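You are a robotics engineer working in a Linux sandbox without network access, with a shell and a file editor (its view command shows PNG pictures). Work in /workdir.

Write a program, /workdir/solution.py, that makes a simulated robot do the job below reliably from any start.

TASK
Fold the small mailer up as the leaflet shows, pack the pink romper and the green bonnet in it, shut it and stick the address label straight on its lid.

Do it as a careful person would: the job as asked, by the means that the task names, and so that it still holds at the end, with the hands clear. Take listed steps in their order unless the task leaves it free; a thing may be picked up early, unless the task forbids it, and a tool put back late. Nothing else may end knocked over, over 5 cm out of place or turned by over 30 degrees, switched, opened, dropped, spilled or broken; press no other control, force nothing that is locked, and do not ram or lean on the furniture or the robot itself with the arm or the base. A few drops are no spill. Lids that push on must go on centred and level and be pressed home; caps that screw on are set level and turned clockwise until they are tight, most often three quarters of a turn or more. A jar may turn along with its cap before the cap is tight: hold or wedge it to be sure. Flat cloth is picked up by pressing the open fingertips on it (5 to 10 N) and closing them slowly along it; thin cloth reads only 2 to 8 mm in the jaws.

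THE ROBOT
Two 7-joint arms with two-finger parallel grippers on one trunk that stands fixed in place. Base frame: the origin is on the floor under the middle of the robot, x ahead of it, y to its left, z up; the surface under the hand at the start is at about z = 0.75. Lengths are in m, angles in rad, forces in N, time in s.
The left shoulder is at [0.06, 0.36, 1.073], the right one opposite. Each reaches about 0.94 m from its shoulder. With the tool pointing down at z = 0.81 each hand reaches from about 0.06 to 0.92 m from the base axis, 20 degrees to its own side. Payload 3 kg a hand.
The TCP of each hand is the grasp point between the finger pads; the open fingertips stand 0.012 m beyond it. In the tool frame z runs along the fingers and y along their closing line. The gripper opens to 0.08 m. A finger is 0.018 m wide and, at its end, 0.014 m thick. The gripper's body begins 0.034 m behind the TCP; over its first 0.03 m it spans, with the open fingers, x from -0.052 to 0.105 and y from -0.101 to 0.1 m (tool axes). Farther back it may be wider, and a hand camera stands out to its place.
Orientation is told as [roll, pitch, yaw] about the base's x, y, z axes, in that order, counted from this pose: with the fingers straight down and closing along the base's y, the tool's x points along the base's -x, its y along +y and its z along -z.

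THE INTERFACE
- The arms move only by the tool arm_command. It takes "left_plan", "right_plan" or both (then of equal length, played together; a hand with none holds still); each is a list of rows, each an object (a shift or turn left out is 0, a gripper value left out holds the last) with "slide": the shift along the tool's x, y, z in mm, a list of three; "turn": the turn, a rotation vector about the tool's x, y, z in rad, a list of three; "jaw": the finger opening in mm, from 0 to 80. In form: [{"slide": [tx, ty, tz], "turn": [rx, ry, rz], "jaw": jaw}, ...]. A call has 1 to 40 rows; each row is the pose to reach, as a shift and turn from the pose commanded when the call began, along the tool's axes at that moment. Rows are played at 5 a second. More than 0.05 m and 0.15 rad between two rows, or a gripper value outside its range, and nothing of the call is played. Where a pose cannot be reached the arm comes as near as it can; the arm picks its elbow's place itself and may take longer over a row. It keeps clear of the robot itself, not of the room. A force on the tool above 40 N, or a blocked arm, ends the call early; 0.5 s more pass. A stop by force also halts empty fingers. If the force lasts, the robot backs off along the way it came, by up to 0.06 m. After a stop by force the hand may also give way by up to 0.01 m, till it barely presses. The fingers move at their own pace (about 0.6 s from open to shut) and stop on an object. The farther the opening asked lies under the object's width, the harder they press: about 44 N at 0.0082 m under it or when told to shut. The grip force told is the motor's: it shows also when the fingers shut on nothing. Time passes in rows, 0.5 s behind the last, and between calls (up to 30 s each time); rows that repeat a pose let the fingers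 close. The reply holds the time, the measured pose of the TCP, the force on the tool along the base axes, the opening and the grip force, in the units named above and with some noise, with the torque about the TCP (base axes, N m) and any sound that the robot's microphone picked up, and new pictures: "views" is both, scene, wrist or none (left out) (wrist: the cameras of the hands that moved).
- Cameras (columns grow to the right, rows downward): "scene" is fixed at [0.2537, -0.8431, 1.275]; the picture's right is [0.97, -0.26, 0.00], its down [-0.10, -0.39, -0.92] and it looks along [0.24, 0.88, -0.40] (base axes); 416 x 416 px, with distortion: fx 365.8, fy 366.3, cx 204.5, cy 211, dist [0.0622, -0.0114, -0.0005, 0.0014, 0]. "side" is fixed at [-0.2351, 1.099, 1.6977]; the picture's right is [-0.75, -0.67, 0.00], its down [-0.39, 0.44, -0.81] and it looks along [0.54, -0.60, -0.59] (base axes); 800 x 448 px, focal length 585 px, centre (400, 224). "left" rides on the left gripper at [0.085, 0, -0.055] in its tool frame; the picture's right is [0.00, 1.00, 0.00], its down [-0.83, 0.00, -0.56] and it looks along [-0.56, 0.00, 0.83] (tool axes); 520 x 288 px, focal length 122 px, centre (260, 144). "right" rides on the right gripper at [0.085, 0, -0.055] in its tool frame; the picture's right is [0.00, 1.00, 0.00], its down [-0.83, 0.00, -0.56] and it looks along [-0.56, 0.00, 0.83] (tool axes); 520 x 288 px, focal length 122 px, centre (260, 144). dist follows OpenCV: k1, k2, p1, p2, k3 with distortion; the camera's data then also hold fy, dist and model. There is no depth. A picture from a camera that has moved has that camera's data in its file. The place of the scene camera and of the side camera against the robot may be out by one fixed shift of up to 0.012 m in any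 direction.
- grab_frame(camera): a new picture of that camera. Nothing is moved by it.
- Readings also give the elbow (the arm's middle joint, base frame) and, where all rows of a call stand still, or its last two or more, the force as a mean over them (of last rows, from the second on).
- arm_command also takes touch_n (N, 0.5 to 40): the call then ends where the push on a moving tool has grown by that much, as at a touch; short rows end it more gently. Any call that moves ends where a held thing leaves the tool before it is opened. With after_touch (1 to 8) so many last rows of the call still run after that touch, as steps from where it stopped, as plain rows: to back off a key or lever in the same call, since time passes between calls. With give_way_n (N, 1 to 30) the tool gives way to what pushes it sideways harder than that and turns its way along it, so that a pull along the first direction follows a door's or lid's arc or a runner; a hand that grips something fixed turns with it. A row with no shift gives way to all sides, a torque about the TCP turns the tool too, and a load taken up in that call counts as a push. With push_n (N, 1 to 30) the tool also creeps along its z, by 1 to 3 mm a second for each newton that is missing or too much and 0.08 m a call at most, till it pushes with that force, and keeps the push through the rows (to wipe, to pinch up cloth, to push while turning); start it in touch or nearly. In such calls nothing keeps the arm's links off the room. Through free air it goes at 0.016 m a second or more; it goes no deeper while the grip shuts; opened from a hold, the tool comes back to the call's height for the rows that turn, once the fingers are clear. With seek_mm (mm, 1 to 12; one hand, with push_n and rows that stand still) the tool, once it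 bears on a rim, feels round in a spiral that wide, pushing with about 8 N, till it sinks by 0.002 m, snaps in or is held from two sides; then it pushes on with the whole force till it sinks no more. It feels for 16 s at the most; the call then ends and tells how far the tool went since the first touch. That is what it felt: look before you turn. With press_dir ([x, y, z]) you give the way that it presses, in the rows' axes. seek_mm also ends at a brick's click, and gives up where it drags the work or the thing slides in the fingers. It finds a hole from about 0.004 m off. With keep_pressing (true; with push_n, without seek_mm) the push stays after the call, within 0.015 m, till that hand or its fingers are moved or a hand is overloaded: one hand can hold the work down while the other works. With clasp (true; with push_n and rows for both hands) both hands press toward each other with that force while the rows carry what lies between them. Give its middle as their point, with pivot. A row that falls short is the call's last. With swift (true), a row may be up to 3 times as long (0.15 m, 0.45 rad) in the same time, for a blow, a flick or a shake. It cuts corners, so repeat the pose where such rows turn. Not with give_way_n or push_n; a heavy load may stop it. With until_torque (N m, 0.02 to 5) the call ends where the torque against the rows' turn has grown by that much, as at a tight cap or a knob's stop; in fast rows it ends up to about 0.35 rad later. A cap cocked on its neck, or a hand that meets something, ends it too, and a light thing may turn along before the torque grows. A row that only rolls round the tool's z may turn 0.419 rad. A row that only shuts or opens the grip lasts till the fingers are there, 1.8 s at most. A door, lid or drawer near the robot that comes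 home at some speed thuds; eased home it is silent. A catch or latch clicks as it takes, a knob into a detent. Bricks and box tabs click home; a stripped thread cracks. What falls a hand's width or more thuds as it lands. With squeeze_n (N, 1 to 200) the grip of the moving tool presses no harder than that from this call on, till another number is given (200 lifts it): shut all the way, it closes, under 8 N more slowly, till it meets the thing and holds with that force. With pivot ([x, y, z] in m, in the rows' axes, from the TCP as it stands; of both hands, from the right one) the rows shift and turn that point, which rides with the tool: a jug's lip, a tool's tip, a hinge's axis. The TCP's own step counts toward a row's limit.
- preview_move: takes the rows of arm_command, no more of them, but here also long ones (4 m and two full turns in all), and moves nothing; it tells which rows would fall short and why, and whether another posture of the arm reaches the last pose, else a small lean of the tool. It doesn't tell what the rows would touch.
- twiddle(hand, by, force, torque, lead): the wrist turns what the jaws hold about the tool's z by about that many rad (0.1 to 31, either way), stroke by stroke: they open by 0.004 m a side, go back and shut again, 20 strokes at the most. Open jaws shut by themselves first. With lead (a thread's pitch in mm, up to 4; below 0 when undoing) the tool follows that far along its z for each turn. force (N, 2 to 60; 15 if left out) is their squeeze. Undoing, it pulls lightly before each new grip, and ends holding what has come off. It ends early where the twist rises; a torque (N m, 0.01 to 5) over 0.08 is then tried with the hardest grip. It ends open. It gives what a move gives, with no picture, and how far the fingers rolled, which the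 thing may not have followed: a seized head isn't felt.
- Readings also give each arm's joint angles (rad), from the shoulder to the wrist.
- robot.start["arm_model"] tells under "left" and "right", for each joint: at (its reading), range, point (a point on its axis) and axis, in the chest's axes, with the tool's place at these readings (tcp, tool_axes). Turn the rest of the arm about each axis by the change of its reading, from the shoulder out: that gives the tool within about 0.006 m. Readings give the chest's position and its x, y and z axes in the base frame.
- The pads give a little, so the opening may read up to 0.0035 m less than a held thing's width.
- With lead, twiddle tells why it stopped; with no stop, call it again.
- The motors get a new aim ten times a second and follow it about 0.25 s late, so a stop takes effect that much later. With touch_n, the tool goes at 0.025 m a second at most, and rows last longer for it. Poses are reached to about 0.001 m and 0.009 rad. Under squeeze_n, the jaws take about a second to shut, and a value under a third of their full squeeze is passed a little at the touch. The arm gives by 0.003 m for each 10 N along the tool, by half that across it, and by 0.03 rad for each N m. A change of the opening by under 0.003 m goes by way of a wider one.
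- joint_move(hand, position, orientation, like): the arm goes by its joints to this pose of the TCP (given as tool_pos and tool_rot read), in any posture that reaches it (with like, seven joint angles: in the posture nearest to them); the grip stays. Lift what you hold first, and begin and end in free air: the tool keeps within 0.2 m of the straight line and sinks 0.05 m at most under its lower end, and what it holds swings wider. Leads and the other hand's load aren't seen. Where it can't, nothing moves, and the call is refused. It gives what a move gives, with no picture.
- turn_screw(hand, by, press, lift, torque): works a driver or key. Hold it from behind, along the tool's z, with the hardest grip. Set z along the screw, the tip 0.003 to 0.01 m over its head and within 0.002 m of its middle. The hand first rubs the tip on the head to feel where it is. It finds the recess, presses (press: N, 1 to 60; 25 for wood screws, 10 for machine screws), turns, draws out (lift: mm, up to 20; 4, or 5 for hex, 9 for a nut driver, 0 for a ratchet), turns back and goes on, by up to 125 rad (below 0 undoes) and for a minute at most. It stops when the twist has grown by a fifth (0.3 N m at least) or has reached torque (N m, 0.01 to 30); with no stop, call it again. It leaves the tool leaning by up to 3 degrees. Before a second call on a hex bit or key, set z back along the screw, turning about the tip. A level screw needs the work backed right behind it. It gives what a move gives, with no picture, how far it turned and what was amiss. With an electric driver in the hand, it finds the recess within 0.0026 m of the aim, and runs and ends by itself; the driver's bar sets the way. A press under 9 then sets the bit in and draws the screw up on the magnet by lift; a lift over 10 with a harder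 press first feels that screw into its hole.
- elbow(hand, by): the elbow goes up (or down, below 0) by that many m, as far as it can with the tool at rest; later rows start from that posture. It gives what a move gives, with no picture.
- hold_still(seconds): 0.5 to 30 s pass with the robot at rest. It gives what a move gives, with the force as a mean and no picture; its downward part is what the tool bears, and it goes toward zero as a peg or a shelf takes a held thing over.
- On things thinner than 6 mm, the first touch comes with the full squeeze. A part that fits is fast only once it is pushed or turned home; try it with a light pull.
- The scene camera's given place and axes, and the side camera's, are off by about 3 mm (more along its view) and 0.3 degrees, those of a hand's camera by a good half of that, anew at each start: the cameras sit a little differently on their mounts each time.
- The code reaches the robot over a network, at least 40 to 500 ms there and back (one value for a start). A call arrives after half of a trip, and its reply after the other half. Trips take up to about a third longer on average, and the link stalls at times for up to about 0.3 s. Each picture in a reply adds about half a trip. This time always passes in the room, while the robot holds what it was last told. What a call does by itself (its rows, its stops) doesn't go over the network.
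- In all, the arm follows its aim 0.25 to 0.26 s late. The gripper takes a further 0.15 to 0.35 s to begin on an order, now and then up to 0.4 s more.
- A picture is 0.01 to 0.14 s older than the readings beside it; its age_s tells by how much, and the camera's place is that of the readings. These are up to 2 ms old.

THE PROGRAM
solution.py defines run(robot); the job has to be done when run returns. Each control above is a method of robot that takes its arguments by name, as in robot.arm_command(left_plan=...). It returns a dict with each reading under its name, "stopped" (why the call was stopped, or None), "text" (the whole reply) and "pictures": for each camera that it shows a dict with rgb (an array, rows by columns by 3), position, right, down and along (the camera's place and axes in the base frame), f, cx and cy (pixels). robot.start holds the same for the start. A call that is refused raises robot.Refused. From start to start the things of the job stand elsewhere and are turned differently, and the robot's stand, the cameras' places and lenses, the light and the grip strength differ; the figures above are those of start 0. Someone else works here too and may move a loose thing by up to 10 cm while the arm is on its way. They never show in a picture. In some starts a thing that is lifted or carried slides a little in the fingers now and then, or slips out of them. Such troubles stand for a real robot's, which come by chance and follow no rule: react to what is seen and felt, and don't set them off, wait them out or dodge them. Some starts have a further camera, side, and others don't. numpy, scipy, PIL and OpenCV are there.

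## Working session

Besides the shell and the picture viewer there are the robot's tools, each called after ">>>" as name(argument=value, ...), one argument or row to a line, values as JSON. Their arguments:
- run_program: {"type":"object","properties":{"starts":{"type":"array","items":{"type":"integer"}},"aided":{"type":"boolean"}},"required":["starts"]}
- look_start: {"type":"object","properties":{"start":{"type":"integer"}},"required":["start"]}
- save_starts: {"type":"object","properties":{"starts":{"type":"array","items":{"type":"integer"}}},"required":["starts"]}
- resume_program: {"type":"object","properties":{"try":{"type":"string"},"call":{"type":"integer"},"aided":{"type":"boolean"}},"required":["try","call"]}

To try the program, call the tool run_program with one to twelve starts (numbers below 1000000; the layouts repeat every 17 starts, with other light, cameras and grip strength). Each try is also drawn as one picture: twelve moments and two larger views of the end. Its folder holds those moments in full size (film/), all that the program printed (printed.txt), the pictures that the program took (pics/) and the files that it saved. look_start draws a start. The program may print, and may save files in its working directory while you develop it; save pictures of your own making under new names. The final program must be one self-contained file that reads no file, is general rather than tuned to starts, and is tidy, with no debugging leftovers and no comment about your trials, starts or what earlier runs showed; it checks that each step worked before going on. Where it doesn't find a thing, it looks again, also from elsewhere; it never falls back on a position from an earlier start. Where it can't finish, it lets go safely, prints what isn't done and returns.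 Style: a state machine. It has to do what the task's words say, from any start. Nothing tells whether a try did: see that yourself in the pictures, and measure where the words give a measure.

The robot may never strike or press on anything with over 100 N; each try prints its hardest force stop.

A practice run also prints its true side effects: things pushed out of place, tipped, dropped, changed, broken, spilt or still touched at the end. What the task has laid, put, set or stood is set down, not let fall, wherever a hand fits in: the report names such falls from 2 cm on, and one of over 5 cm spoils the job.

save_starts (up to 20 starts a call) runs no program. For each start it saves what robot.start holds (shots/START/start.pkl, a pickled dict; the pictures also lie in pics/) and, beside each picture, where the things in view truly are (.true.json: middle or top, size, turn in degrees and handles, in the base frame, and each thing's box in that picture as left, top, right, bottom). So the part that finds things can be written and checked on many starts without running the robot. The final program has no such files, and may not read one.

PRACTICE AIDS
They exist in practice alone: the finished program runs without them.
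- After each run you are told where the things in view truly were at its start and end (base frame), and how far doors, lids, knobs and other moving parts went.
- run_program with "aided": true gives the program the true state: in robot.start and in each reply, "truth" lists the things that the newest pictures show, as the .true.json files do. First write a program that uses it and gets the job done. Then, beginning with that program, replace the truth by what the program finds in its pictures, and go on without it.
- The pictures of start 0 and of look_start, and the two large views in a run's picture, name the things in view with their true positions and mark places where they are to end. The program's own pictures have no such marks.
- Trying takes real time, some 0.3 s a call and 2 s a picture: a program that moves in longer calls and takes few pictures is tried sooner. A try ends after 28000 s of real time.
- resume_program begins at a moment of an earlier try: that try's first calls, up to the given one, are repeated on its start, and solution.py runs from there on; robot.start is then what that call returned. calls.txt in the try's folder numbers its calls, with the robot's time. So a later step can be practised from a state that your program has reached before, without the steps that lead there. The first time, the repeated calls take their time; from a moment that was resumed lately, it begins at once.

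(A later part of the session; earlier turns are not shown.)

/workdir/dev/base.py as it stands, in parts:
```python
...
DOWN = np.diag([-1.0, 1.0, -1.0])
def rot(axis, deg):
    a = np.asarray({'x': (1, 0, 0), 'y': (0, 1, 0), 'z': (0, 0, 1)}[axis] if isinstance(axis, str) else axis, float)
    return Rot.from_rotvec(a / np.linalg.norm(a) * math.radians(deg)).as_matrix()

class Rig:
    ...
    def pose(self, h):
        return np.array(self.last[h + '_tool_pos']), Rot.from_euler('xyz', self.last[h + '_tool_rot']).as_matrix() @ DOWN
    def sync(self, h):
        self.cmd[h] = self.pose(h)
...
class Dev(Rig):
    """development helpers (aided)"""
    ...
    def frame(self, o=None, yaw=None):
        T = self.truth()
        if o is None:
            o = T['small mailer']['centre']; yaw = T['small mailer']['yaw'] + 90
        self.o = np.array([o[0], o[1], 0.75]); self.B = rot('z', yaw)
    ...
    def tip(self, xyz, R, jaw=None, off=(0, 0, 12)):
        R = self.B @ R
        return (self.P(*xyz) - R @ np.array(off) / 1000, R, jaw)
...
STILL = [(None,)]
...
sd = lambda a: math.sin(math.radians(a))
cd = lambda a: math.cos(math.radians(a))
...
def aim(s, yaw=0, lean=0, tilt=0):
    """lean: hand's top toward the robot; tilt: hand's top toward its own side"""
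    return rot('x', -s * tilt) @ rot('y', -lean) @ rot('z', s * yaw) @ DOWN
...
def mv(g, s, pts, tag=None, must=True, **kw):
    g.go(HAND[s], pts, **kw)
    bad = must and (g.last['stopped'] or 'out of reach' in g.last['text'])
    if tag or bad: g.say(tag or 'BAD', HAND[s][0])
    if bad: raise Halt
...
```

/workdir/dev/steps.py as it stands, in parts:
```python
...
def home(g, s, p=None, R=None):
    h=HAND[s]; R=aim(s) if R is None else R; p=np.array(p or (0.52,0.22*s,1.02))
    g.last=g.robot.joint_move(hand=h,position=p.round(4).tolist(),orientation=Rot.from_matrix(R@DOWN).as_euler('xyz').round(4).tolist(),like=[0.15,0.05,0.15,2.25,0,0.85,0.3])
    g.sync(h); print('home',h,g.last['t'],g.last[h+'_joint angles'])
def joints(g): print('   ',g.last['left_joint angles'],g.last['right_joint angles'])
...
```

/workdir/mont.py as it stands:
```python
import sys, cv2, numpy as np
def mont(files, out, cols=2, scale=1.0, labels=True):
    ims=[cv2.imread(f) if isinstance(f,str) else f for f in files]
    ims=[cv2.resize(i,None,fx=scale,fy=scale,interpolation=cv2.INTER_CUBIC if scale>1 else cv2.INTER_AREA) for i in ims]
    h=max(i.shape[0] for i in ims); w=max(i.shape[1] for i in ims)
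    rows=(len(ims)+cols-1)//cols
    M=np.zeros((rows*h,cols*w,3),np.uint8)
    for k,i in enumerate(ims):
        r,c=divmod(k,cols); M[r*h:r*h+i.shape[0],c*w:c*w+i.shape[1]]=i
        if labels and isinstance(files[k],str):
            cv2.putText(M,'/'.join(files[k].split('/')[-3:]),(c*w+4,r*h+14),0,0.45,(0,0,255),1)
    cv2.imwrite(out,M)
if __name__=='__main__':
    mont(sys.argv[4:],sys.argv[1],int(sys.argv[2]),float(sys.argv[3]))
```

View /workdir/v/lab.png

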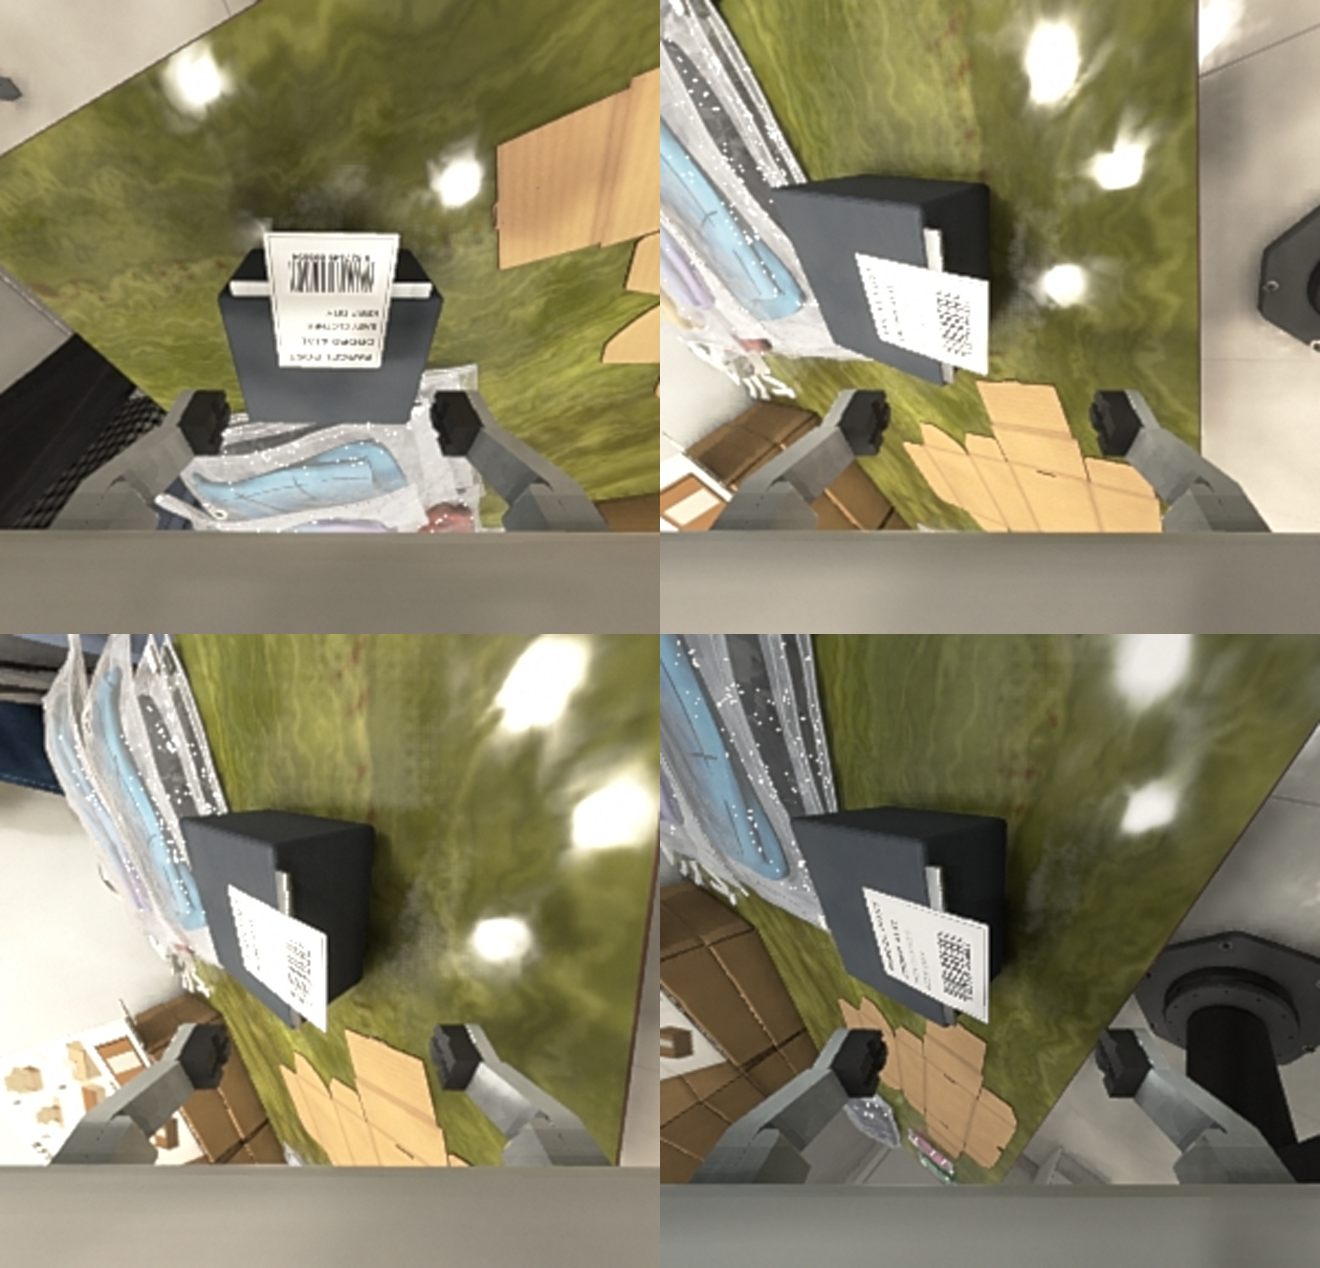

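View /workdir/v/lab2.png

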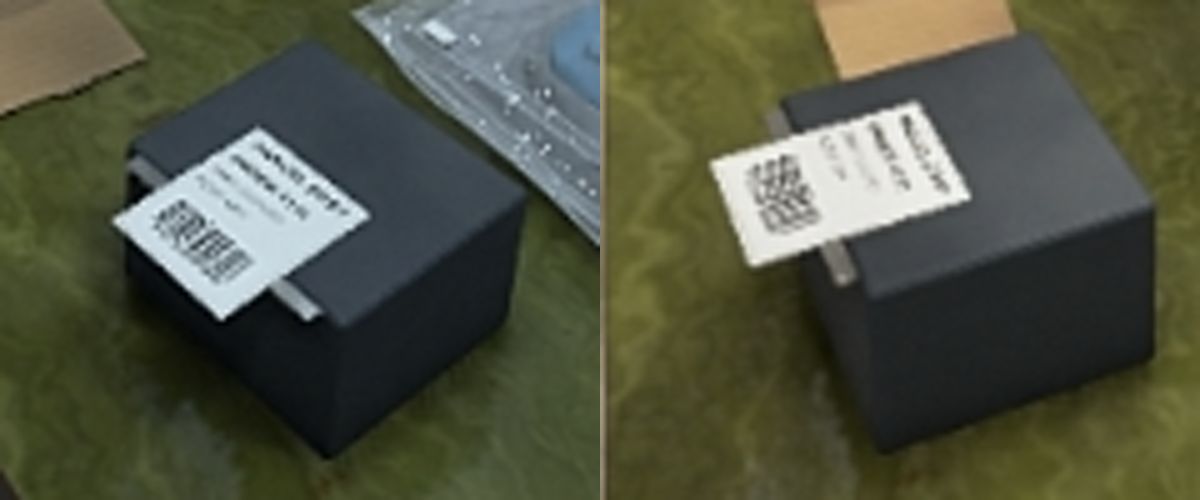

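```bash
cd /workdir && cat > dev/e21.py <<'E'
def jm(g,h,pose,like=None):
    kw={} if like is None else {'like':like}
    g.last=g.robot.joint_move(hand=h,position=pose[0].round(4).tolist(),orientation=Rot.from_matrix(pose[1]@DOWN).as_euler('xyz').round(4).tolist(),**kw); g.sync(h)
def lab(g,tag,cams=('right','scene')):
    T={}
    for c in cams: T.update({t['name']:t for t in g.robot.grab_frame(camera=c)['truth']})
    t=T.get('address label')
    print('  LAB',tag,t and (np.round(g.B.T@(np.array(t['centre'])-g.o)*1000).tolist(),{k:v for k,v in t.items() if k not in('name','centre','box')}))
def run(robot):
    g=Dev(robot); T={}
    for c in ('scene','right'): T.update({t['name']:t for t in robot.grab_frame(camera=c)['truth']})
    t=T['address label']; g.frame(t['centre'],t['yaw']+90); s=-1; h='right'
    az,lean={-111:(0,55),-94:(70,56),-90:(0,20),-98:(0,38)}[round(t['yaw'])]
    R=rot('z',-az)@rot('y',-lean)@rot('z',90)@DOWN
    p0=np.array([-25,0,76.]) if az==0 else np.array([-28,17,76.])
    P=lambda d,jaw=None: g.tip(p0+np.array(d),R,jaw)
    back=-R[:,2]; J=34 if lean>30 else 44
    try:
        home(g,s,(0.56,-0.35,1.02)); jm(g,h,P(back*70+[0,0,30]))
        mv(g,s,[P(back*50,J)]+STILL*2); mv(g,s,[P((0,0,0),J)]+STILL*2,'at',step=0.008); joints(g); lab(g,'at',('right',))
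        mv(g,s,[P((0,0,1),J*.75),P((0,0,2),J*.5),P((0,0,3),J*.25),P((0,0,3),0)]+STILL*4,'closed',must=False); lab(g,'closed')
        mv(g,s,[P((0,0,25))]+STILL*2,'up25',step=0.004,must=False); lab(g,'up25')
        mv(g,s,[P((5,0,100))]+STILL*5,'up100',step=0.006,must=False); lab(g,'up100')
        m=T['small mailer']; g.frame(m['centre'],m['yaw']+90); p0=p0+[40,-20,0]
        mv(g,s,[P((0,-150,100)),P((0,0,60))]+STILL*3,'over',step=0.025,must=False); lab(g,'over')
        z=max(2.5+15*sd(lean)+3,101*sd(lean)-46*cd(lean)+6); print('z',z)
        mv(g,s,[P((0,0,z-76))]+STILL*3,'down',step=0.005,must=False); lab(g,'down')
        mv(g,s,[(None,None,20)]+STILL*4,'open',must=False); lab(g,'open')
        mv(g,s,[P(back*40+[0,0,z-76])]+STILL*3,'back',step=0.005,must=False); lab(g,'back')
    except Halt: print('halted')
E
cat dev/base.py dev/steps.py dev/steps2.py dev/e21.py > solution.py
```

```text
(no output)
```

>>> run_program(
  starts=[1,15,5,16],
  aided=true,
)

```text
start 1: the program ran to its end; ended at 37 s after 28 calls; force stops 1, the hardest at 40 N; side effects: order label is still touched; picture: runs/056_start1/film.png
truly, at the start (base frame, m): small mailer middle [0.597, -0.05, 0.751], turned -90.0 degrees; pink romper middle [0.627, 0.27, 0.758], turned -7.0 degrees; small mailer inside top [0.601, -0.05, 0.753], turned -90.0 degrees; green bonnet middle [0.606, 0.399, 0.759], turned 82.0 degrees; address label middle [0.585, -0.407, 0.825], turned -111.0 degrees; small mailer right inner wall middle [0.597, -0.257, 0.751], turned to -0.0 degrees (shut 90.0, open 0.0); small mailer right wall top middle [0.597, -0.222, 0.751], turned to -0.0 degrees (shut 90.0, open 0.0); small mailer right outer wall middle [0.597, -0.186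, 0.751], turned to -0.0 degrees (shut 90.0, open 0.0); small mailer right back ear middle [0.676, -0.171, 0.751], turned to 0.0 degrees (shut 90.0, open 0.0); label feeder middle [0.625, -0.422, 0.787], turned -111.0 degrees; small mailer right lid wing middle [0.757, -0.166, 0.751], turned to 0.0 degrees (shut 90.0, open 0.0); small mailer right front ear middle [0.518, -0.171, 0.751], turned to -0.0 degrees (shut 90.0, open 0.0); small mailer left inner wall middle [0.597, 0.157, 0.751], turned to -0.0 degrees (shut 90.0, open 0.0); small mailer back wall middle [0.678, -0.05, 0.751], turned to -0.0 degrees (shut 90.0, open 0.0); small mailer left wall top middle [0.597, 0.122, 0.751], turned to -0.0 degrees (shut 90.0, open 0.0); small mailer lid middle [0.757, -0.05, 0.751], turned to -0.0 degrees (shut 90.0, open 0.0)
truly, at the end (base frame, m): small mailer middle [0.597, -0.05, 0.751], turned -90.0 degrees; pink romper middle [0.627, 0.27, 0.758], turned -7.0 degrees; small mailer inside top [0.601, -0.05, 0.753], turned -90.0 degrees; green bonnet middle [0.606, 0.399, 0.759], turned 82.0 degrees; address label middle [0.569, -0.069, 0.803], turned -91.0 degrees; small mailer front wall middle [0.516, -0.05, 0.751], turned to 0.0 degrees (shut 90.0, open 0.0); small mailer back wall middle [0.678, -0.05, 0.751], turned to 0.0 degrees (shut 90.0, open 0.0); small mailer right front ear middle [0.518, -0.171, 0.751], turned to -0.0 degrees (shut 90.0, open 0.0); small mailer right outer wall middle [0.597, -0.186, 0.751], turned to -0.0 degrees (shut 90.0, open 0.0); small mailer right back ear middle [0.676, -0.171, 0.751], turned to 0.0 degrees (shut 90.0, open 0.0); small mailer left front ear middle [0.518, 0.071, 0.751], turned to -0.0 degrees (shut 90.0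, open 0.0); small mailer right wall top middle [0.597, -0.222, 0.751], turned to 0.0 degrees (shut 90.0, open 0.0); small mailer left outer wall middle [0.597, 0.086, 0.751], turned to -0.0 degrees (shut 90.0, open 0.0); small mailer left back ear middle [0.677, 0.071, 0.751], turned to 0.0 degrees (shut 90.0, open 0.0); small mailer right inner wall middle [0.597, -0.257, 0.751], turned to 0.0 degrees (shut 90.0, open 0.0); small mailer lid middle [0.758, -0.05, 0.751], turned to -0.0 degrees (shut 90.0, open 0.0)
truly, parts that move: small mailer right inner wall turns from 90 (shut) to 0 (open) degrees: -0 at the start, -0 to -0 on the way, 0 at the end; small mailer right wall top turns from 90 (shut) to 0 (open) degrees: -0 at the start, -0 to -0 on the way, 0 at the end; small mailer right outer wall turns from 90 (shut) to 0 (open) degrees: -0 at the start, -0 to -0 on the way, -0 at the end; small mailer right back ear turns from 90 (shut) to 0 (open) degrees: 0 at the start, 0 to 0 on the way, 0 at the end; small mailer right lid wing turns from 90 (shut) to 0 (open) degrees: 0 at the start, 0 to 0 on the way, 0 at the end; small mailer right front ear turns from 90 (shut) to 0 (open) degrees: -0 at the start, -0 to -0 on the way, -0 at the end; small mailer left inner wall turns from 90 (shut) to 0 (open) degrees: -0 at the start, -0 to -0 on the way, -0 at the end; small mailer back wall turns from 90 (shut) to 0 (open) degrees: -0 at the start, -0 to -0 on the way, 0 at the end
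home right 2.5 [-0.005, -0.079, 0.024, 2.304, 0.002, 0.918, 0.017]
at t=12 r(-24.1 0.8 76.6) F(-0.2 -1.1 -1.1) w34.3 g0
    [0.051, -0.218, 0.084, 2.447, 0.023, 0.913, 0.117] [0.209, 0.284, -0.215, 2.506, -2.669, 0.611, 1.447]
  LAB at ([0.0, 0.0, 75.0], {'size': [0.06, 0.08, 0.0], 'yaw': -111.0, 'tilt': 0, 'foot_top_z': [0.824, 0.826]})
closed t=14 r(-23.6 1.9 81.4) F(1.0 0.2 0.9) w0.6 g39 STOP row 5 (right hand): the force on the tool passed its limit at 40 N (the readings are from after the stop); the commande
  LAB closed ([1.0, 0.0, 83.0], {'size': [0.06, 0.08, 0.0], 'yaw': -111.0, 'tilt': 0, 'foot_top_z': [0.825, 0.841]})
up25 t=16 r(-25.2 0.7 101.2) F(0.6 0.2 0.1) w0.6 g39
  LAB up25 ([-3.0, -1.0, 93.0], {'size': [0.06, 0.08, 0.0], 'yaw': -111.0, 'tilt': 25, 'foot_top_z': [0.825, 0.861]})
up100 t=21 r(-18.9 -0.2 176.5) F(-0.5 -0.5 0.2) w0.6 g39
  LAB up100 ([-1.0, -1.0, 161.0], {'size': [0.06, 0.08, 0.0], 'yaw': -111.0, 'tilt': 40, 'foot_top_z': [0.886, 0.936]})
over t=26 r(14.9 -18.6 137.4) F(0.7 0.3 -0.3) w0.6 g39
  LAB over ([33.0, -20.0, 122.0], {'size': [0.06, 0.08, 0.0], 'yaw': -90.0, 'tilt': 40, 'foot_top_z': [0.846, 0.897]})
z 62.34984040104005
down t=30 r(15.2 -21.0 62.0) F(-0.6 -0.5 -0.3) w0.6 g39
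  LAB down ([34.0, -23.0, 46.0], {'size': [0.06, 0.08, 0.0], 'yaw': -90.0, 'tilt': 40, 'foot_top_z': [0.771, 0.822]})
open t=33 r(15.2 -21.1 62.0) F(0.0 0.5 0.3) w20.2 g0
  LAB open ([24.0, -22.0, 34.0], {'size': [0.06, 0.08, 0.0], 'yaw': -90.0, 'tilt': 53, 'foot_top_z': [0.752, 0.817]})
back t=36 r(-17.1 -20.4 86.2) F(-1.0 0.4 -0.5) w20.2 g0
  LAB back ([-26.0, -19.0, 53.0], {'size': [0.06, 0.08, 0.0], 'yaw': -91.0, 'tilt': 100, 'foot_top_z': [0.76, 0.846]})

start 15: the program ran to its end; ended at 32 s after 28 calls; force stops 0; side effects: order label is still touched; picture: runs/056_start15/film.png
truly, at the start (base frame, m): small mailer middle [0.597, -0.05, 0.751], turned -90.0 degrees; pink romper middle [0.623, 0.268, 0.758], turned 0.0 degrees; small mailer inside top [0.601, -0.05, 0.753], turned -90.0 degrees; green bonnet middle [0.571, 0.374, 0.759], turned 162.0 degrees; address label middle [0.584, -0.423, 0.825], turned -94.0 degrees; small mailer right outer wall middle [0.597, -0.186, 0.751], turned to -0.0 degrees (shut 90.0, open 0.0); small mailer right wall top middle [0.597, -0.222, 0.751], turned to -0.0 degrees (shut 90.0, open 0.0); small mailer right front ear middle [0.518, -0.171, 0.751], turned to -0.0 degrees (shut 90.0, open 0.0); small mailer right inner wall middle [0.597, -0.257, 0.751], turned to -0.0 degrees (shut 90.0, open 0.0); small mailer right back ear middle [0.676, -0.171, 0.751], turned to 0.0 degrees (shut 90.0, open 0.0); small mailer left inner wall middle [0.597, 0.157, 0.751], turned to -0.0 degrees (shut 90.0, open 0.0); small mailer left wall top middle [0.597, 0.122, 0.751], turned to -0.0 degrees (shut 90.0, open 0.0); small mailer front wall middle [0.516, -0.05, 0.751], turned to 0.0 degrees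 (shut 90.0, open 0.0); small mailer left outer wall middle [0.597, 0.086, 0.751], turned to -0.0 degrees (shut 90.0, open 0.0); small mailer back wall middle [0.678, -0.05, 0.751], turned to -0.0 degrees (shut 90.0, open 0.0); small mailer left front ear middle [0.518, 0.071, 0.751], turned to -0.0 degrees (shut 90.0, open 0.0)
truly, at the end (base frame, m): small mailer middle [0.597, -0.05, 0.751], turned -90.0 degrees; pink romper middle [0.623, 0.268, 0.758], turned 0.0 degrees; small mailer inside top [0.601, -0.05, 0.753], turned -90.0 degrees; green bonnet middle [0.571, 0.374, 0.759], turned 162.0 degrees; address label middle [0.611, -0.01, 0.8], turned -160.0 degrees; small mailer front wall middle [0.516, -0.05, 0.751], turned to 0.0 degrees (shut 90.0, open 0.0); small mailer back wall middle [0.678, -0.05, 0.751], turned to -0.0 degrees (shut 90.0, open 0.0); small mailer left outer wall middle [0.597, 0.086, 0.751], turned to -0.0 degrees (shut 90.0, open 0.0); small mailer left front ear middle [0.518, 0.071, 0.751], turned to -0.0 degrees (shut 90.0, open 0.0); small mailer left back ear middle [0.676, 0.071, 0.751], turned to 0.0 degrees (shut 90.0, open 0.0); small mailer left wall top middle [0.597, 0.122, 0.751], turned to 0.0 degrees (shut 90.0, open 0.0); small mailer lid middle [0.757, -0.05, 0.751], turned to 0.0 degrees (shut 90.0, open 0.0); small mailer left inner wall middle [0.597, 0.157, 0.751], turned to 0.0 degrees (shut 90.0, open 0.0); small mailer right outer wall middle [0.597, -0.186, 0.751], turned to -0.0 degrees (shut 90.0, open 0.0); small mailer right front ear middle [0.518, -0.171, 0.751], turned to -0.0 degrees (shut 90.0, open 0.0); small mailer left lid wing middle [0.757, 0.066, 0.751], turned to 0.0 degrees (shut 90.0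, open 0.0)
truly, parts that move: small mailer right outer wall turns from 90 (shut) to 0 (open) degrees: -0 at the start, -0 to -0 on the way, -0 at the end; small mailer right wall top turns from 90 (shut) to 0 (open) degrees: -0 at the start, -0 to -0 on the way, 0 at the end; small mailer right front ear turns from 90 (shut) to 0 (open) degrees: -0 at the start, -0 to -0 on the way, -0 at the end; small mailer right inner wall turns from 90 (shut) to 0 (open) degrees: -0 at the start, -0 to -0 on the way, -0 at the end; small mailer right back ear turns from 90 (shut) to 0 (open) degrees: 0 at the start, 0 to 0 on the way, -0 at the end; small mailer left inner wall turns from 90 (shut) to 0 (open) degrees: -0 at the start, -0 to -0 on the way, 0 at the end; small mailer left wall top turns from 90 (shut) to 0 (open) degrees: -0 at the start, -0 to -0 on the way, 0 at the end; small mailer front wall turns from 90 (shut) to 0 (open) degrees: 0 at the start, 0 to 0 on the way, 0 at the end
home right 1.6 [0.093, -0.082, -0.073, 2.304, -0.005, 0.92, 0.024]
at t=8 r(-27.3 17.4 77.1) F(-0.3 -0.1 0.0) w34.0 g0
    [0.206, 0.009, 0.079, 2.164, 0.0, 0.97, 0.284] [0.675, 0.447, -0.501, 2.344, -1.246, 0.822, 1.03]
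  LAB at ([0.0, 0.0, 75.0], {'size': [0.06, 0.08, 0.0], 'yaw': -94.0, 'tilt': 0, 'foot_top_z': [0.824, 0.826]})
closed t=10 r(-26.7 16.5 82.2) F(3.3 -2.8 8.7) w0.3 g32
  LAB closed ([0.0, -1.0, 83.0], {'size': [0.06, 0.08, 0.0], 'yaw': -94.0, 'tilt': 0, 'foot_top_z': [0.825, 0.841]})
up25 t=12 r(-28.6 17.6 101.9) F(-0.5 -0.5 -0.2) w0.3 g32
  LAB up25 ([-3.0, -0.0, 93.0], {'size': [0.06, 0.08, 0.0], 'yaw': -99.0, 'tilt': 24, 'foot_top_z': [0.825, 0.861]})
up100 t=17 r(-22.1 17.5 175.0) F(0.5 0.3 1.0) w0.3 g32
  LAB up100 ([3.0, 5.0, 157.0], {'size': [0.06, 0.08, 0.0], 'yaw': -103.0, 'tilt': 40, 'foot_top_z': [0.879, 0.935]})
SHORT ['right hand out of reach, approached as far as the arm can: row 13 (row 13: the arm would meet the other arm; short by 0.006 m and 0.0 rad)']
over t=20 r(11.3 -73.2 154.6) F(-0.4 -0.3 -0.4) w0.3 g32
  LAB over ([36.0, -86.0, 137.0], {'size': [0.06, 0.08, 0.0], 'yaw': -99.0, 'tilt': 40, 'foot_top_z': [0.859, 0.914]})
z 64.00992126840487
down t=26 r(11.1 -2.0 64.3) F(0.9 -0.8 0.7) w0.3 g32
  LAB down ([36.0, -15.0, 46.0], {'size': [0.06, 0.08, 0.0], 'yaw': -99.0, 'tilt': 41, 'foot_top_z': [0.768, 0.824]})
open t=28 r(11.1 -2.1 64.3) F(1.1 0.0 -0.1) w20.4 g0
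  LAB open ([33.0, -7.0, 36.0], {'size': [0.06, 0.08, 0.0], 'yaw': -104.0, 'tilt': 50, 'foot_top_z': [0.753, 0.819]})
back t=32 r(1.9 29.3 86.7) F(-0.8 -1.1 0.0) w20.4 g0
  LAB back ([16.0, 36.0, 51.0], {'size': [0.06, 0.08, 0.0], 'yaw': -147.0, 'tilt': 83, 'foot_top_z': [0.755, 0.847]})

start 5: the program ran to its end; ended at 35 s after 28 calls; force stops 0; side effects: none; picture: runs/056_start5/film.png
truly, at the start (base frame, m): small mailer middle [0.547, -0.1, 0.751], turned -90.0 degrees; pink romper middle [0.591, 0.241, 0.758], turned 6.0 degrees; small mailer inside top [0.551, -0.1, 0.753], turned -90.0 degrees; green bonnet middle [0.513, 0.367, 0.759], turned -85.0 degrees; address label middle [0.547, -0.46, 0.825], turned -90.0 degrees; small mailer right inner wall middle [0.547, -0.307, 0.751], turned to -0.0 degrees (shut 90.0, open 0.0); small mailer right wall top middle [0.547, -0.272, 0.751], turned to -0.0 degrees (shut 90.0, open 0.0); small mailer right back ear middle [0.626, -0.221, 0.751], turned to 0.0 degrees (shut 90.0, open 0.0); small mailer right outer wall middle [0.547, -0.236, 0.751], turned to -0.0 degrees (shut 90.0, open 0.0); label feeder middle [0.59, -0.46, 0.787], turned -90.0 degrees; small mailer right lid wing middle [0.707, -0.216, 0.751], turned to 0.0 degrees (shut 90.0, open 0.0); small mailer right front ear middle [0.467, -0.221, 0.751], turned to -0.0 degrees (shut 90.0, open 0.0); small mailer left inner wall middle [0.547, 0.107, 0.751], turned to -0.0 degrees (shut 90.0, open 0.0); bagged navy top middle [0.817, 0.327, 0.782], turned -88.0 degrees; small mailer left wall top middle [0.547, 0.072, 0.751], turned to -0.0 degrees (shut 90.0, open 0.0); small mailer left back ear middle [0.626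, 0.021, 0.751], turned to 0.0 degrees (shut 90.0, open 0.0)
truly, at the end (base frame, m): small mailer middle [0.545, -0.1, 0.751], turned -90.0 degrees; pink romper middle [0.591, 0.241, 0.758], turned 6.0 degrees; small mailer inside top [0.549, -0.1, 0.753], turned -90.0 degrees; green bonnet middle [0.513, 0.367, 0.759], turned -85.0 degrees; address label middle [0.561, -0.459, 0.825], turned -90.0 degrees; small mailer front wall middle [0.464, -0.1, 0.752], turned to 0.0 degrees (shut 90.0, open 0.0); small mailer back wall middle [0.626, -0.1, 0.752], turned to 0.0 degrees (shut 90.0, open 0.0); small mailer right outer wall middle [0.544, -0.236, 0.751], turned to 0.0 degrees (shut 90.0, open 0.0); small mailer right front ear middle [0.465, -0.221, 0.752], turned to 0.0 degrees (shut 90.0, open 0.0); small mailer right back ear middle [0.624, -0.222, 0.752], turned to 0.0 degrees (shut 90.0, open 0.0); small mailer right wall top middle [0.544, -0.272, 0.752], turned to -0.0 degrees (shut 90.0, open 0.0); small mailer left outer wall middle [0.545, 0.036, 0.752], turned to 0.0 degrees (shut 90.0, open 0.0); small mailer left front ear middle [0.465, 0.021, 0.752], turned to 0.0 degrees (shut 90.0, open 0.0); small mailer left back ear middle [0.624, 0.021, 0.752], turned to 0.0 degrees (shut 90.0, open 0.0); small mailer lid middle [0.705, -0.101, 0.752], turned to -0.0 degrees (shut 90.0, open 0.0); small mailer right lid wing middle [0.704, -0.216, 0.752], turned to 0.0 degrees (shut 90.0, open 0.0)
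truly, parts that move: small mailer right inner wall turns from 90 (shut) to 0 (open) degrees: -0 at the start, -0 to -0 on the way, -0 at the end; small mailer right wall top turns from 90 (shut) to 0 (open) degrees: -0 at the start, -0 to -0 on the way, -0 at the end; small mailer right back ear turns from 90 (shut) to 0 (open) degrees: 0 at the start, 0 to 0 on the way, 0 at the end; small mailer right outer wall turns from 90 (shut) to 0 (open) degrees: -0 at the start, -0 to -0 on the way, 0 at the end; small mailer right lid wing turns from 90 (shut) to 0 (open) degrees: 0 at the start, 0 to 0 on the way, 0 at the end; small mailer right front ear turns from 90 (shut) to 0 (open) degrees: -0 at the start, -0 to -0 on the way, 0 at the end; small mailer left inner wall turns from 90 (shut) to 0 (open) degrees: -0 at the start, -0 to -0 on the way, -0 at the end; small mailer left wall top turns from 90 (shut) to 0 (open) degrees: -0 at the start, -0 to -0 on the way, -0 at the end
home right 1.5 [0.044, -0.08, -0.024, 2.304, -0.002, 0.916, 0.021]
at t=8 r(-24.9 0.4 75.2) F(-0.2 1.0 -0.5) w44.0 g0
    [0.202, 0.284, 0.082, 1.798, -0.026, 1.059, 0.293] [2.505, -0.26, -2.798, 2.683, -0.199, -0.117, -1.691]
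  LAB at ([0.0, 0.0, 75.0], {'size': [0.06, 0.08, 0.0], 'yaw': -90.0, 'tilt': 0, 'foot_top_z': [0.824, 0.826]})
closed t=11 r(-25.2 0.8 79.0) F(-0.6 0.2 0.0) w0.1 g30
  LAB closed ([14.0, 1.0, 75.0], {'size': [0.06, 0.08, 0.0], 'yaw': -90.0, 'tilt': 0, 'foot_top_z': [0.825, 0.825]})
up25 t=14 r(-25.2 0.2 101.3) F(-0.4 0.6 0.1) w0.1 g30
  LAB up25 ([14.0, 1.0, 75.0], {'size': [0.06, 0.08, 0.0], 'yaw': -90.0, 'tilt': 0, 'foot_top_z': [0.825, 0.825]})
up100 t=18 r(-19.7 0.0 175.2) F(0.2 0.5 -0.1) w0.1 g30
  LAB up100 ([14.0, 1.0, 75.0], {'size': [0.06, 0.08, 0.0], 'yaw': -90.0, 'tilt': 0, 'foot_top_z': [0.825, 0.825]})
over t=22 r(15.6 -20.3 136.3) F(-0.2 0.5 0.1) w0.1 g30
  LAB over ([14.0, -359.0, 75.0], {'size': [0.06, 0.08, 0.0], 'yaw': -90.0, 'tilt': 0, 'foot_top_z': [0.825, 0.825]})
z 10.630302149885031
down t=29 r(15.1 -20.0 10.0) F(-1.2 -0.3 -0.1) w0.1 g30
  LAB down ([14.0, -359.0, 75.0], {'size': [0.06, 0.08, 0.0], 'yaw': -90.0, 'tilt': 0, 'foot_top_z': [0.825, 0.825]})
open t=31 r(14.5 -19.9 11.2) F(1.1 -0.5 2.7) w19.8 g0
  LAB open ([14.0, -359.0, 75.0], {'size': [0.06, 0.08, 0.0], 'yaw': -90.0, 'tilt': 0, 'foot_top_z': [0.825, 0.825]})
back t=34 r(1.6 -18.7 48.1) F(-0.3 -0.8 0.2) w20.0 g0
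  LAB back ([14.0, -359.0, 75.0], {'size': [0.06, 0.08, 0.0], 'yaw': -90.0, 'tilt': 0, 'foot_top_z': [0.825, 0.825]})

start 16: the program ran to its end; ended at 34 s after 28 calls; force stops 0; side effects: order label is still touched; picture: runs/056_start16/film.png
truly, at the start (base frame, m): small mailer middle [0.588, -0.05, 0.751], turned -88.0 degrees; pink romper middle [0.581, 0.285, 0.758], turned -17.0 degrees; small mailer inside top [0.592, -0.05, 0.753], turned -88.0 degrees; green bonnet middle [0.622, 0.39, 0.759], turned 175.0 degrees; address label middle [0.568, -0.405, 0.825], turned -98.0 degrees; small mailer right outer wall middle [0.592, -0.186, 0.751], turned to -0.0 degrees (shut 90.0, open 0.0); small mailer right wall top middle [0.593, -0.221, 0.751], turned to -0.0 degrees (shut 90.0, open 0.0); small mailer right back ear middle [0.671, -0.169, 0.751], turned to 0.0 degrees (shut 90.0, open 0.0); small mailer right inner wall middle [0.594, -0.256, 0.751], turned to -0.0 degrees (shut 90.0, open 0.0); small mailer right front ear middle [0.512, -0.173, 0.751], turned to -0.0 degrees (shut 90.0, open 0.0); small mailer right lid wing middle [0.751, -0.161, 0.751], turned to 0.0 degrees (shut 90.0, open 0.0); small mailer back wall middle [0.669, -0.047, 0.751], turned to -0.0 degrees (shut 90.0, open 0.0); small mailer front wall middle [0.508, -0.052, 0.751], turned to 0.0 degrees (shut 90.0, open 0.0); label feeder middle [0.611, -0.41, 0.787], turned -98.0 degrees; small mailer left inner wall middle [0.582, 0.157, 0.751], turned to -0.0 degrees (shut 90.0, open 0.0); small mailer lid middle [0.749, -0.045, 0.751], turned to 0.0 degrees (shut 90.0, open 0.0)
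truly, at the end (base frame, m): small mailer middle [0.537, -0.046, 0.76], turned -98.0 degrees; pink romper middle [0.581, 0.285, 0.758], turned -17.0 degrees; small mailer inside top [0.541, -0.047, 0.762], turned -98.0 degrees; green bonnet middle [0.622, 0.39, 0.759], turned 175.0 degrees; address label middle [0.588, -0.074, 0.789], turned -98.0 degrees; small mailer back wall middle [0.617, -0.057, 0.759], turned to -0.0 degrees (shut 90.0, open 0.0); small mailer right back ear middle [0.599, -0.177, 0.763], turned to 0.0 degrees (shut 90.0, open 0.0); small mailer front wall middle [0.457, -0.035, 0.762], turned to -0.0 degrees (shut 90.0, open 0.0); small mailer right outer wall middle [0.518, -0.181, 0.765], turned to 0.0 degrees (shut 90.0, open 0.0); small mailer lid middle [0.696, -0.068, 0.757], turned to -0.0 degrees (shut 90.0, open 0.0); small mailer left back ear middle [0.632, 0.063, 0.755], turned to 0.0 degrees (shut 90.0, open 0.0); small mailer right front ear middle [0.441, -0.155, 0.766], turned to 0.0 degrees (shut 90.0, open 0.0); small mailer right lid wing middle [0.679, -0.183, 0.761], turned to 0.0 degrees (shut 90.0, open 0.0); small mailer right wall top middle [0.513, -0.217, 0.766], turned to -0.0 degrees (shut 90.0, open 0.0); small mailer left outer wall middle [0.555, 0.088, 0.756], turned to 0.0 degrees (shut 90.0, open 0.0); small mailer left lid wing middle [0.711, 0.046, 0.753], turned to 0.0 degrees (shut 90.0, open 0.0)
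truly, parts that move: small mailer right outer wall turns from 90 (shut) to 0 (open) degrees: -0 at the start, -0 to -0 on the way, 0 at the end; small mailer right wall top turns from 90 (shut) to 0 (open) degrees: -0 at the start, -0 to -0 on the way, -0 at the end; small mailer right back ear turns from 90 (shut) to 0 (open) degrees: 0 at the start, 0 to 0 on the way, 0 at the end; small mailer right inner wall turns from 90 (shut) to 0 (open) degrees: -0 at the start, -0 to -0 on the way, -0 at the end; small mailer right front ear turns from 90 (shut) to 0 (open) degrees: -0 at the start, -0 to -0 on the way, 0 at the end; small mailer right lid wing turns from 90 (shut) to 0 (open) degrees: 0 at the start, 0 to 0 on the way, 0 at the end; small mailer back wall turns from 90 (shut) to 0 (open) degrees: -0 at the start, -0 to -0 on the way, -0 at the end; small mailer front wall turns from 90 (shut) to 0 (open) degrees: 0 at the start, 0 to 0 on the way, -0 at the end
home right 1.5 [0.07, -0.082, -0.049, 2.306, -0.005, 0.916, 0.023]
at t=9 r(-25.3 -0.1 76.2) F(-0.7 -0.8 0.7) w34.1 g0
    [0.136, -0.363, 0.148, 2.539, 0.065, 0.962, 0.237] [1.382, -1.382, -1.85, 2.618, -2.391, 0.984, -0.274]
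  LAB at ([0.0, 0.0, 75.0], {'size': [0.06, 0.08, 0.0], 'yaw': -98.0, 'tilt': 0, 'foot_top_z': [0.824, 0.826]})
closed t=11 r(-24.7 0.1 83.0) F(2.2 -0.2 9.7) w3.1 g16
  LAB closed ([-1.0, -0.0, 91.0], {'size': [0.06, 0.08, 0.0], 'yaw': -98.0, 'tilt': 38, 'foot_top_z': [0.825, 0.858]})
up25 t=14 r(-25.0 -0.3 100.4) F(0.4 -0.5 -0.2) w0.4 g10
  LAB up25 ([2.0, -1.0, 92.0], {'size': [0.06, 0.08, 0.0], 'yaw': -98.0, 'tilt': 23, 'foot_top_z': [0.825, 0.859]})
up100 t=18 r(-20.2 -0.6 176.0) F(0.1 -0.2 -0.2) w0.4 g10
  LAB up100 ([-4.0, -1.0, 152.0], {'size': [0.06, 0.08, 0.0], 'yaw': -98.0, 'tilt': 55, 'foot_top_z': [0.87, 0.935]})
over t=23 r(13.7 -20.5 135.2) F(0.2 0.5 -0.7) w0.4 g10
  LAB over ([30.0, -21.0, 111.0], {'size': [0.06, 0.08, 0.0], 'yaw': -88.0, 'tilt': 56, 'foot_top_z': [0.829, 0.894]})
z 31.933314341982282
down t=28 r(14.4 -20.8 31.5) F(0.3 0.4 -0.7) w0.4 g9
  LAB down ([41.0, -20.0, 22.0], {'size': [0.06, 0.08, 0.0], 'yaw': -88.0, 'tilt': 26, 'foot_top_z': [0.753, 0.79]})
open t=30 r(14.4 -20.8 31.4) F(-0.4 0.0 0.0) w20.6 g0
  LAB open ([34.0, -21.0, 19.0], {'size': [0.06, 0.08, 0.0], 'yaw': -89.0, 'tilt': 18, 'foot_top_z': [0.753, 0.784]})
back t=34 r(-9.1 -20.3 62.6) F(0.4 -0.1 -0.2) w20.7 g0
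  LAB back ([-1.0, -24.0, 39.0], {'size': [0.06, 0.08, 0.0], 'yaw': -98.0, 'tilt': 84, 'foot_top_z': [0.76, 0.818]})
```

```bash
cd /workdir && ls runs/056_start1/pics | grep right.png | tr '\n' ' '; python3 - <<'E'
from mont import mont
import cv2,glob
ims=[]
for n in (1,15,16):
    f=sorted(glob.glob('runs/056_start%d/pics/*_right.png'%n))[3:]
    ims+=[cv2.imread(f[k])[90:250,180:340] for k in (0,1,2,4,5,6)]
mont(ims,'v/lab.png',6,1.6)
E
```

```text
000_right.png 002_right.png 008_right.png 011_right.png 014_right.png 017_right.png 020_right.png 023_right.png 026_right.png 029_right.png 
```

View /workdir/v/lab.png

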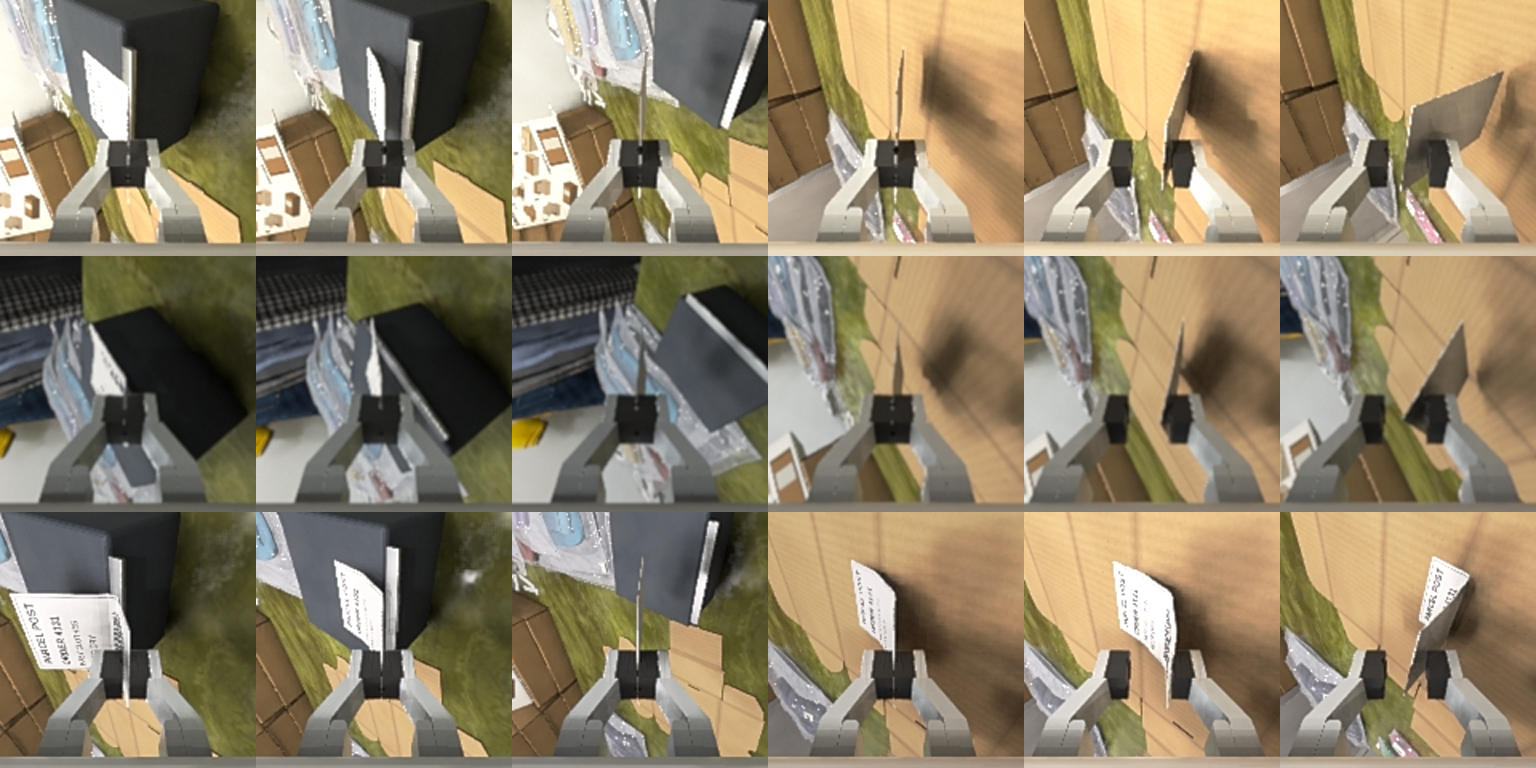

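```bash
cd /workdir; cat > dev/e22.py <<'E'
def run(robot):
    g=Dev(robot); T={}
    for c in ('scene','right'): T.update({t['name']:t for t in robot.grab_frame(camera=c)['truth']})
    t=T['address label']; g.frame(t['centre'],t['yaw']+90); s=-1; h='right'
    J,z={-111:(55,71),-94:(49,71),-90:(52,67)}[round(t['yaw'])]
    R=aim(s); P=lambda x,z,jaw=None: g.tip((x,0,z),R,jaw)
    try:
        home(g,s,(0.56,-0.35,1.02)); mv(g,s,[P(-30,110,70),P(-30,z)]+STILL*2,'at',step=0.02)
        mv(g,s,[P(-30,z,j) for j in (66,62,58,J)]+STILL*4,'closed',must=False); lab(g,'closed')
        mv(g,s,[P(-30,z+25)]+STILL*2,'up25',step=0.004,must=False); lab(g,'up25')
        mv(g,s,[P(-30,130)]+STILL*5,'up',step=0.006,must=False); lab(g,'up')
        m=T['small mailer']; g.frame(m['centre'],m['yaw']+90)
        mv(g,s,[g.tip((-30,-50,130),R),P(-30,40)]+STILL*3,'over',step=0.02,must=False); lab(g,'over')
        mv(g,s,[P(-30,3.5)]+STILL*3,'down',step=0.004,must=False); lab(g,'down')
        mv(g,s,[(None,None,74)]+STILL*4,'open',must=False); lab(g,'open')
        mv(g,s,[P(-30,40)]+STILL*3,'back',step=0.005,must=False); lab(g,'back')
    except Halt: print('halted')
E
sed -n '1,/^def run/p' dev/e21.py | head -n -1 > dev/lab0.py
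cat dev/base.py dev/steps.py dev/steps2.py dev/lab0.py dev/e22.py > solution.py
```

```text
(no output)
```

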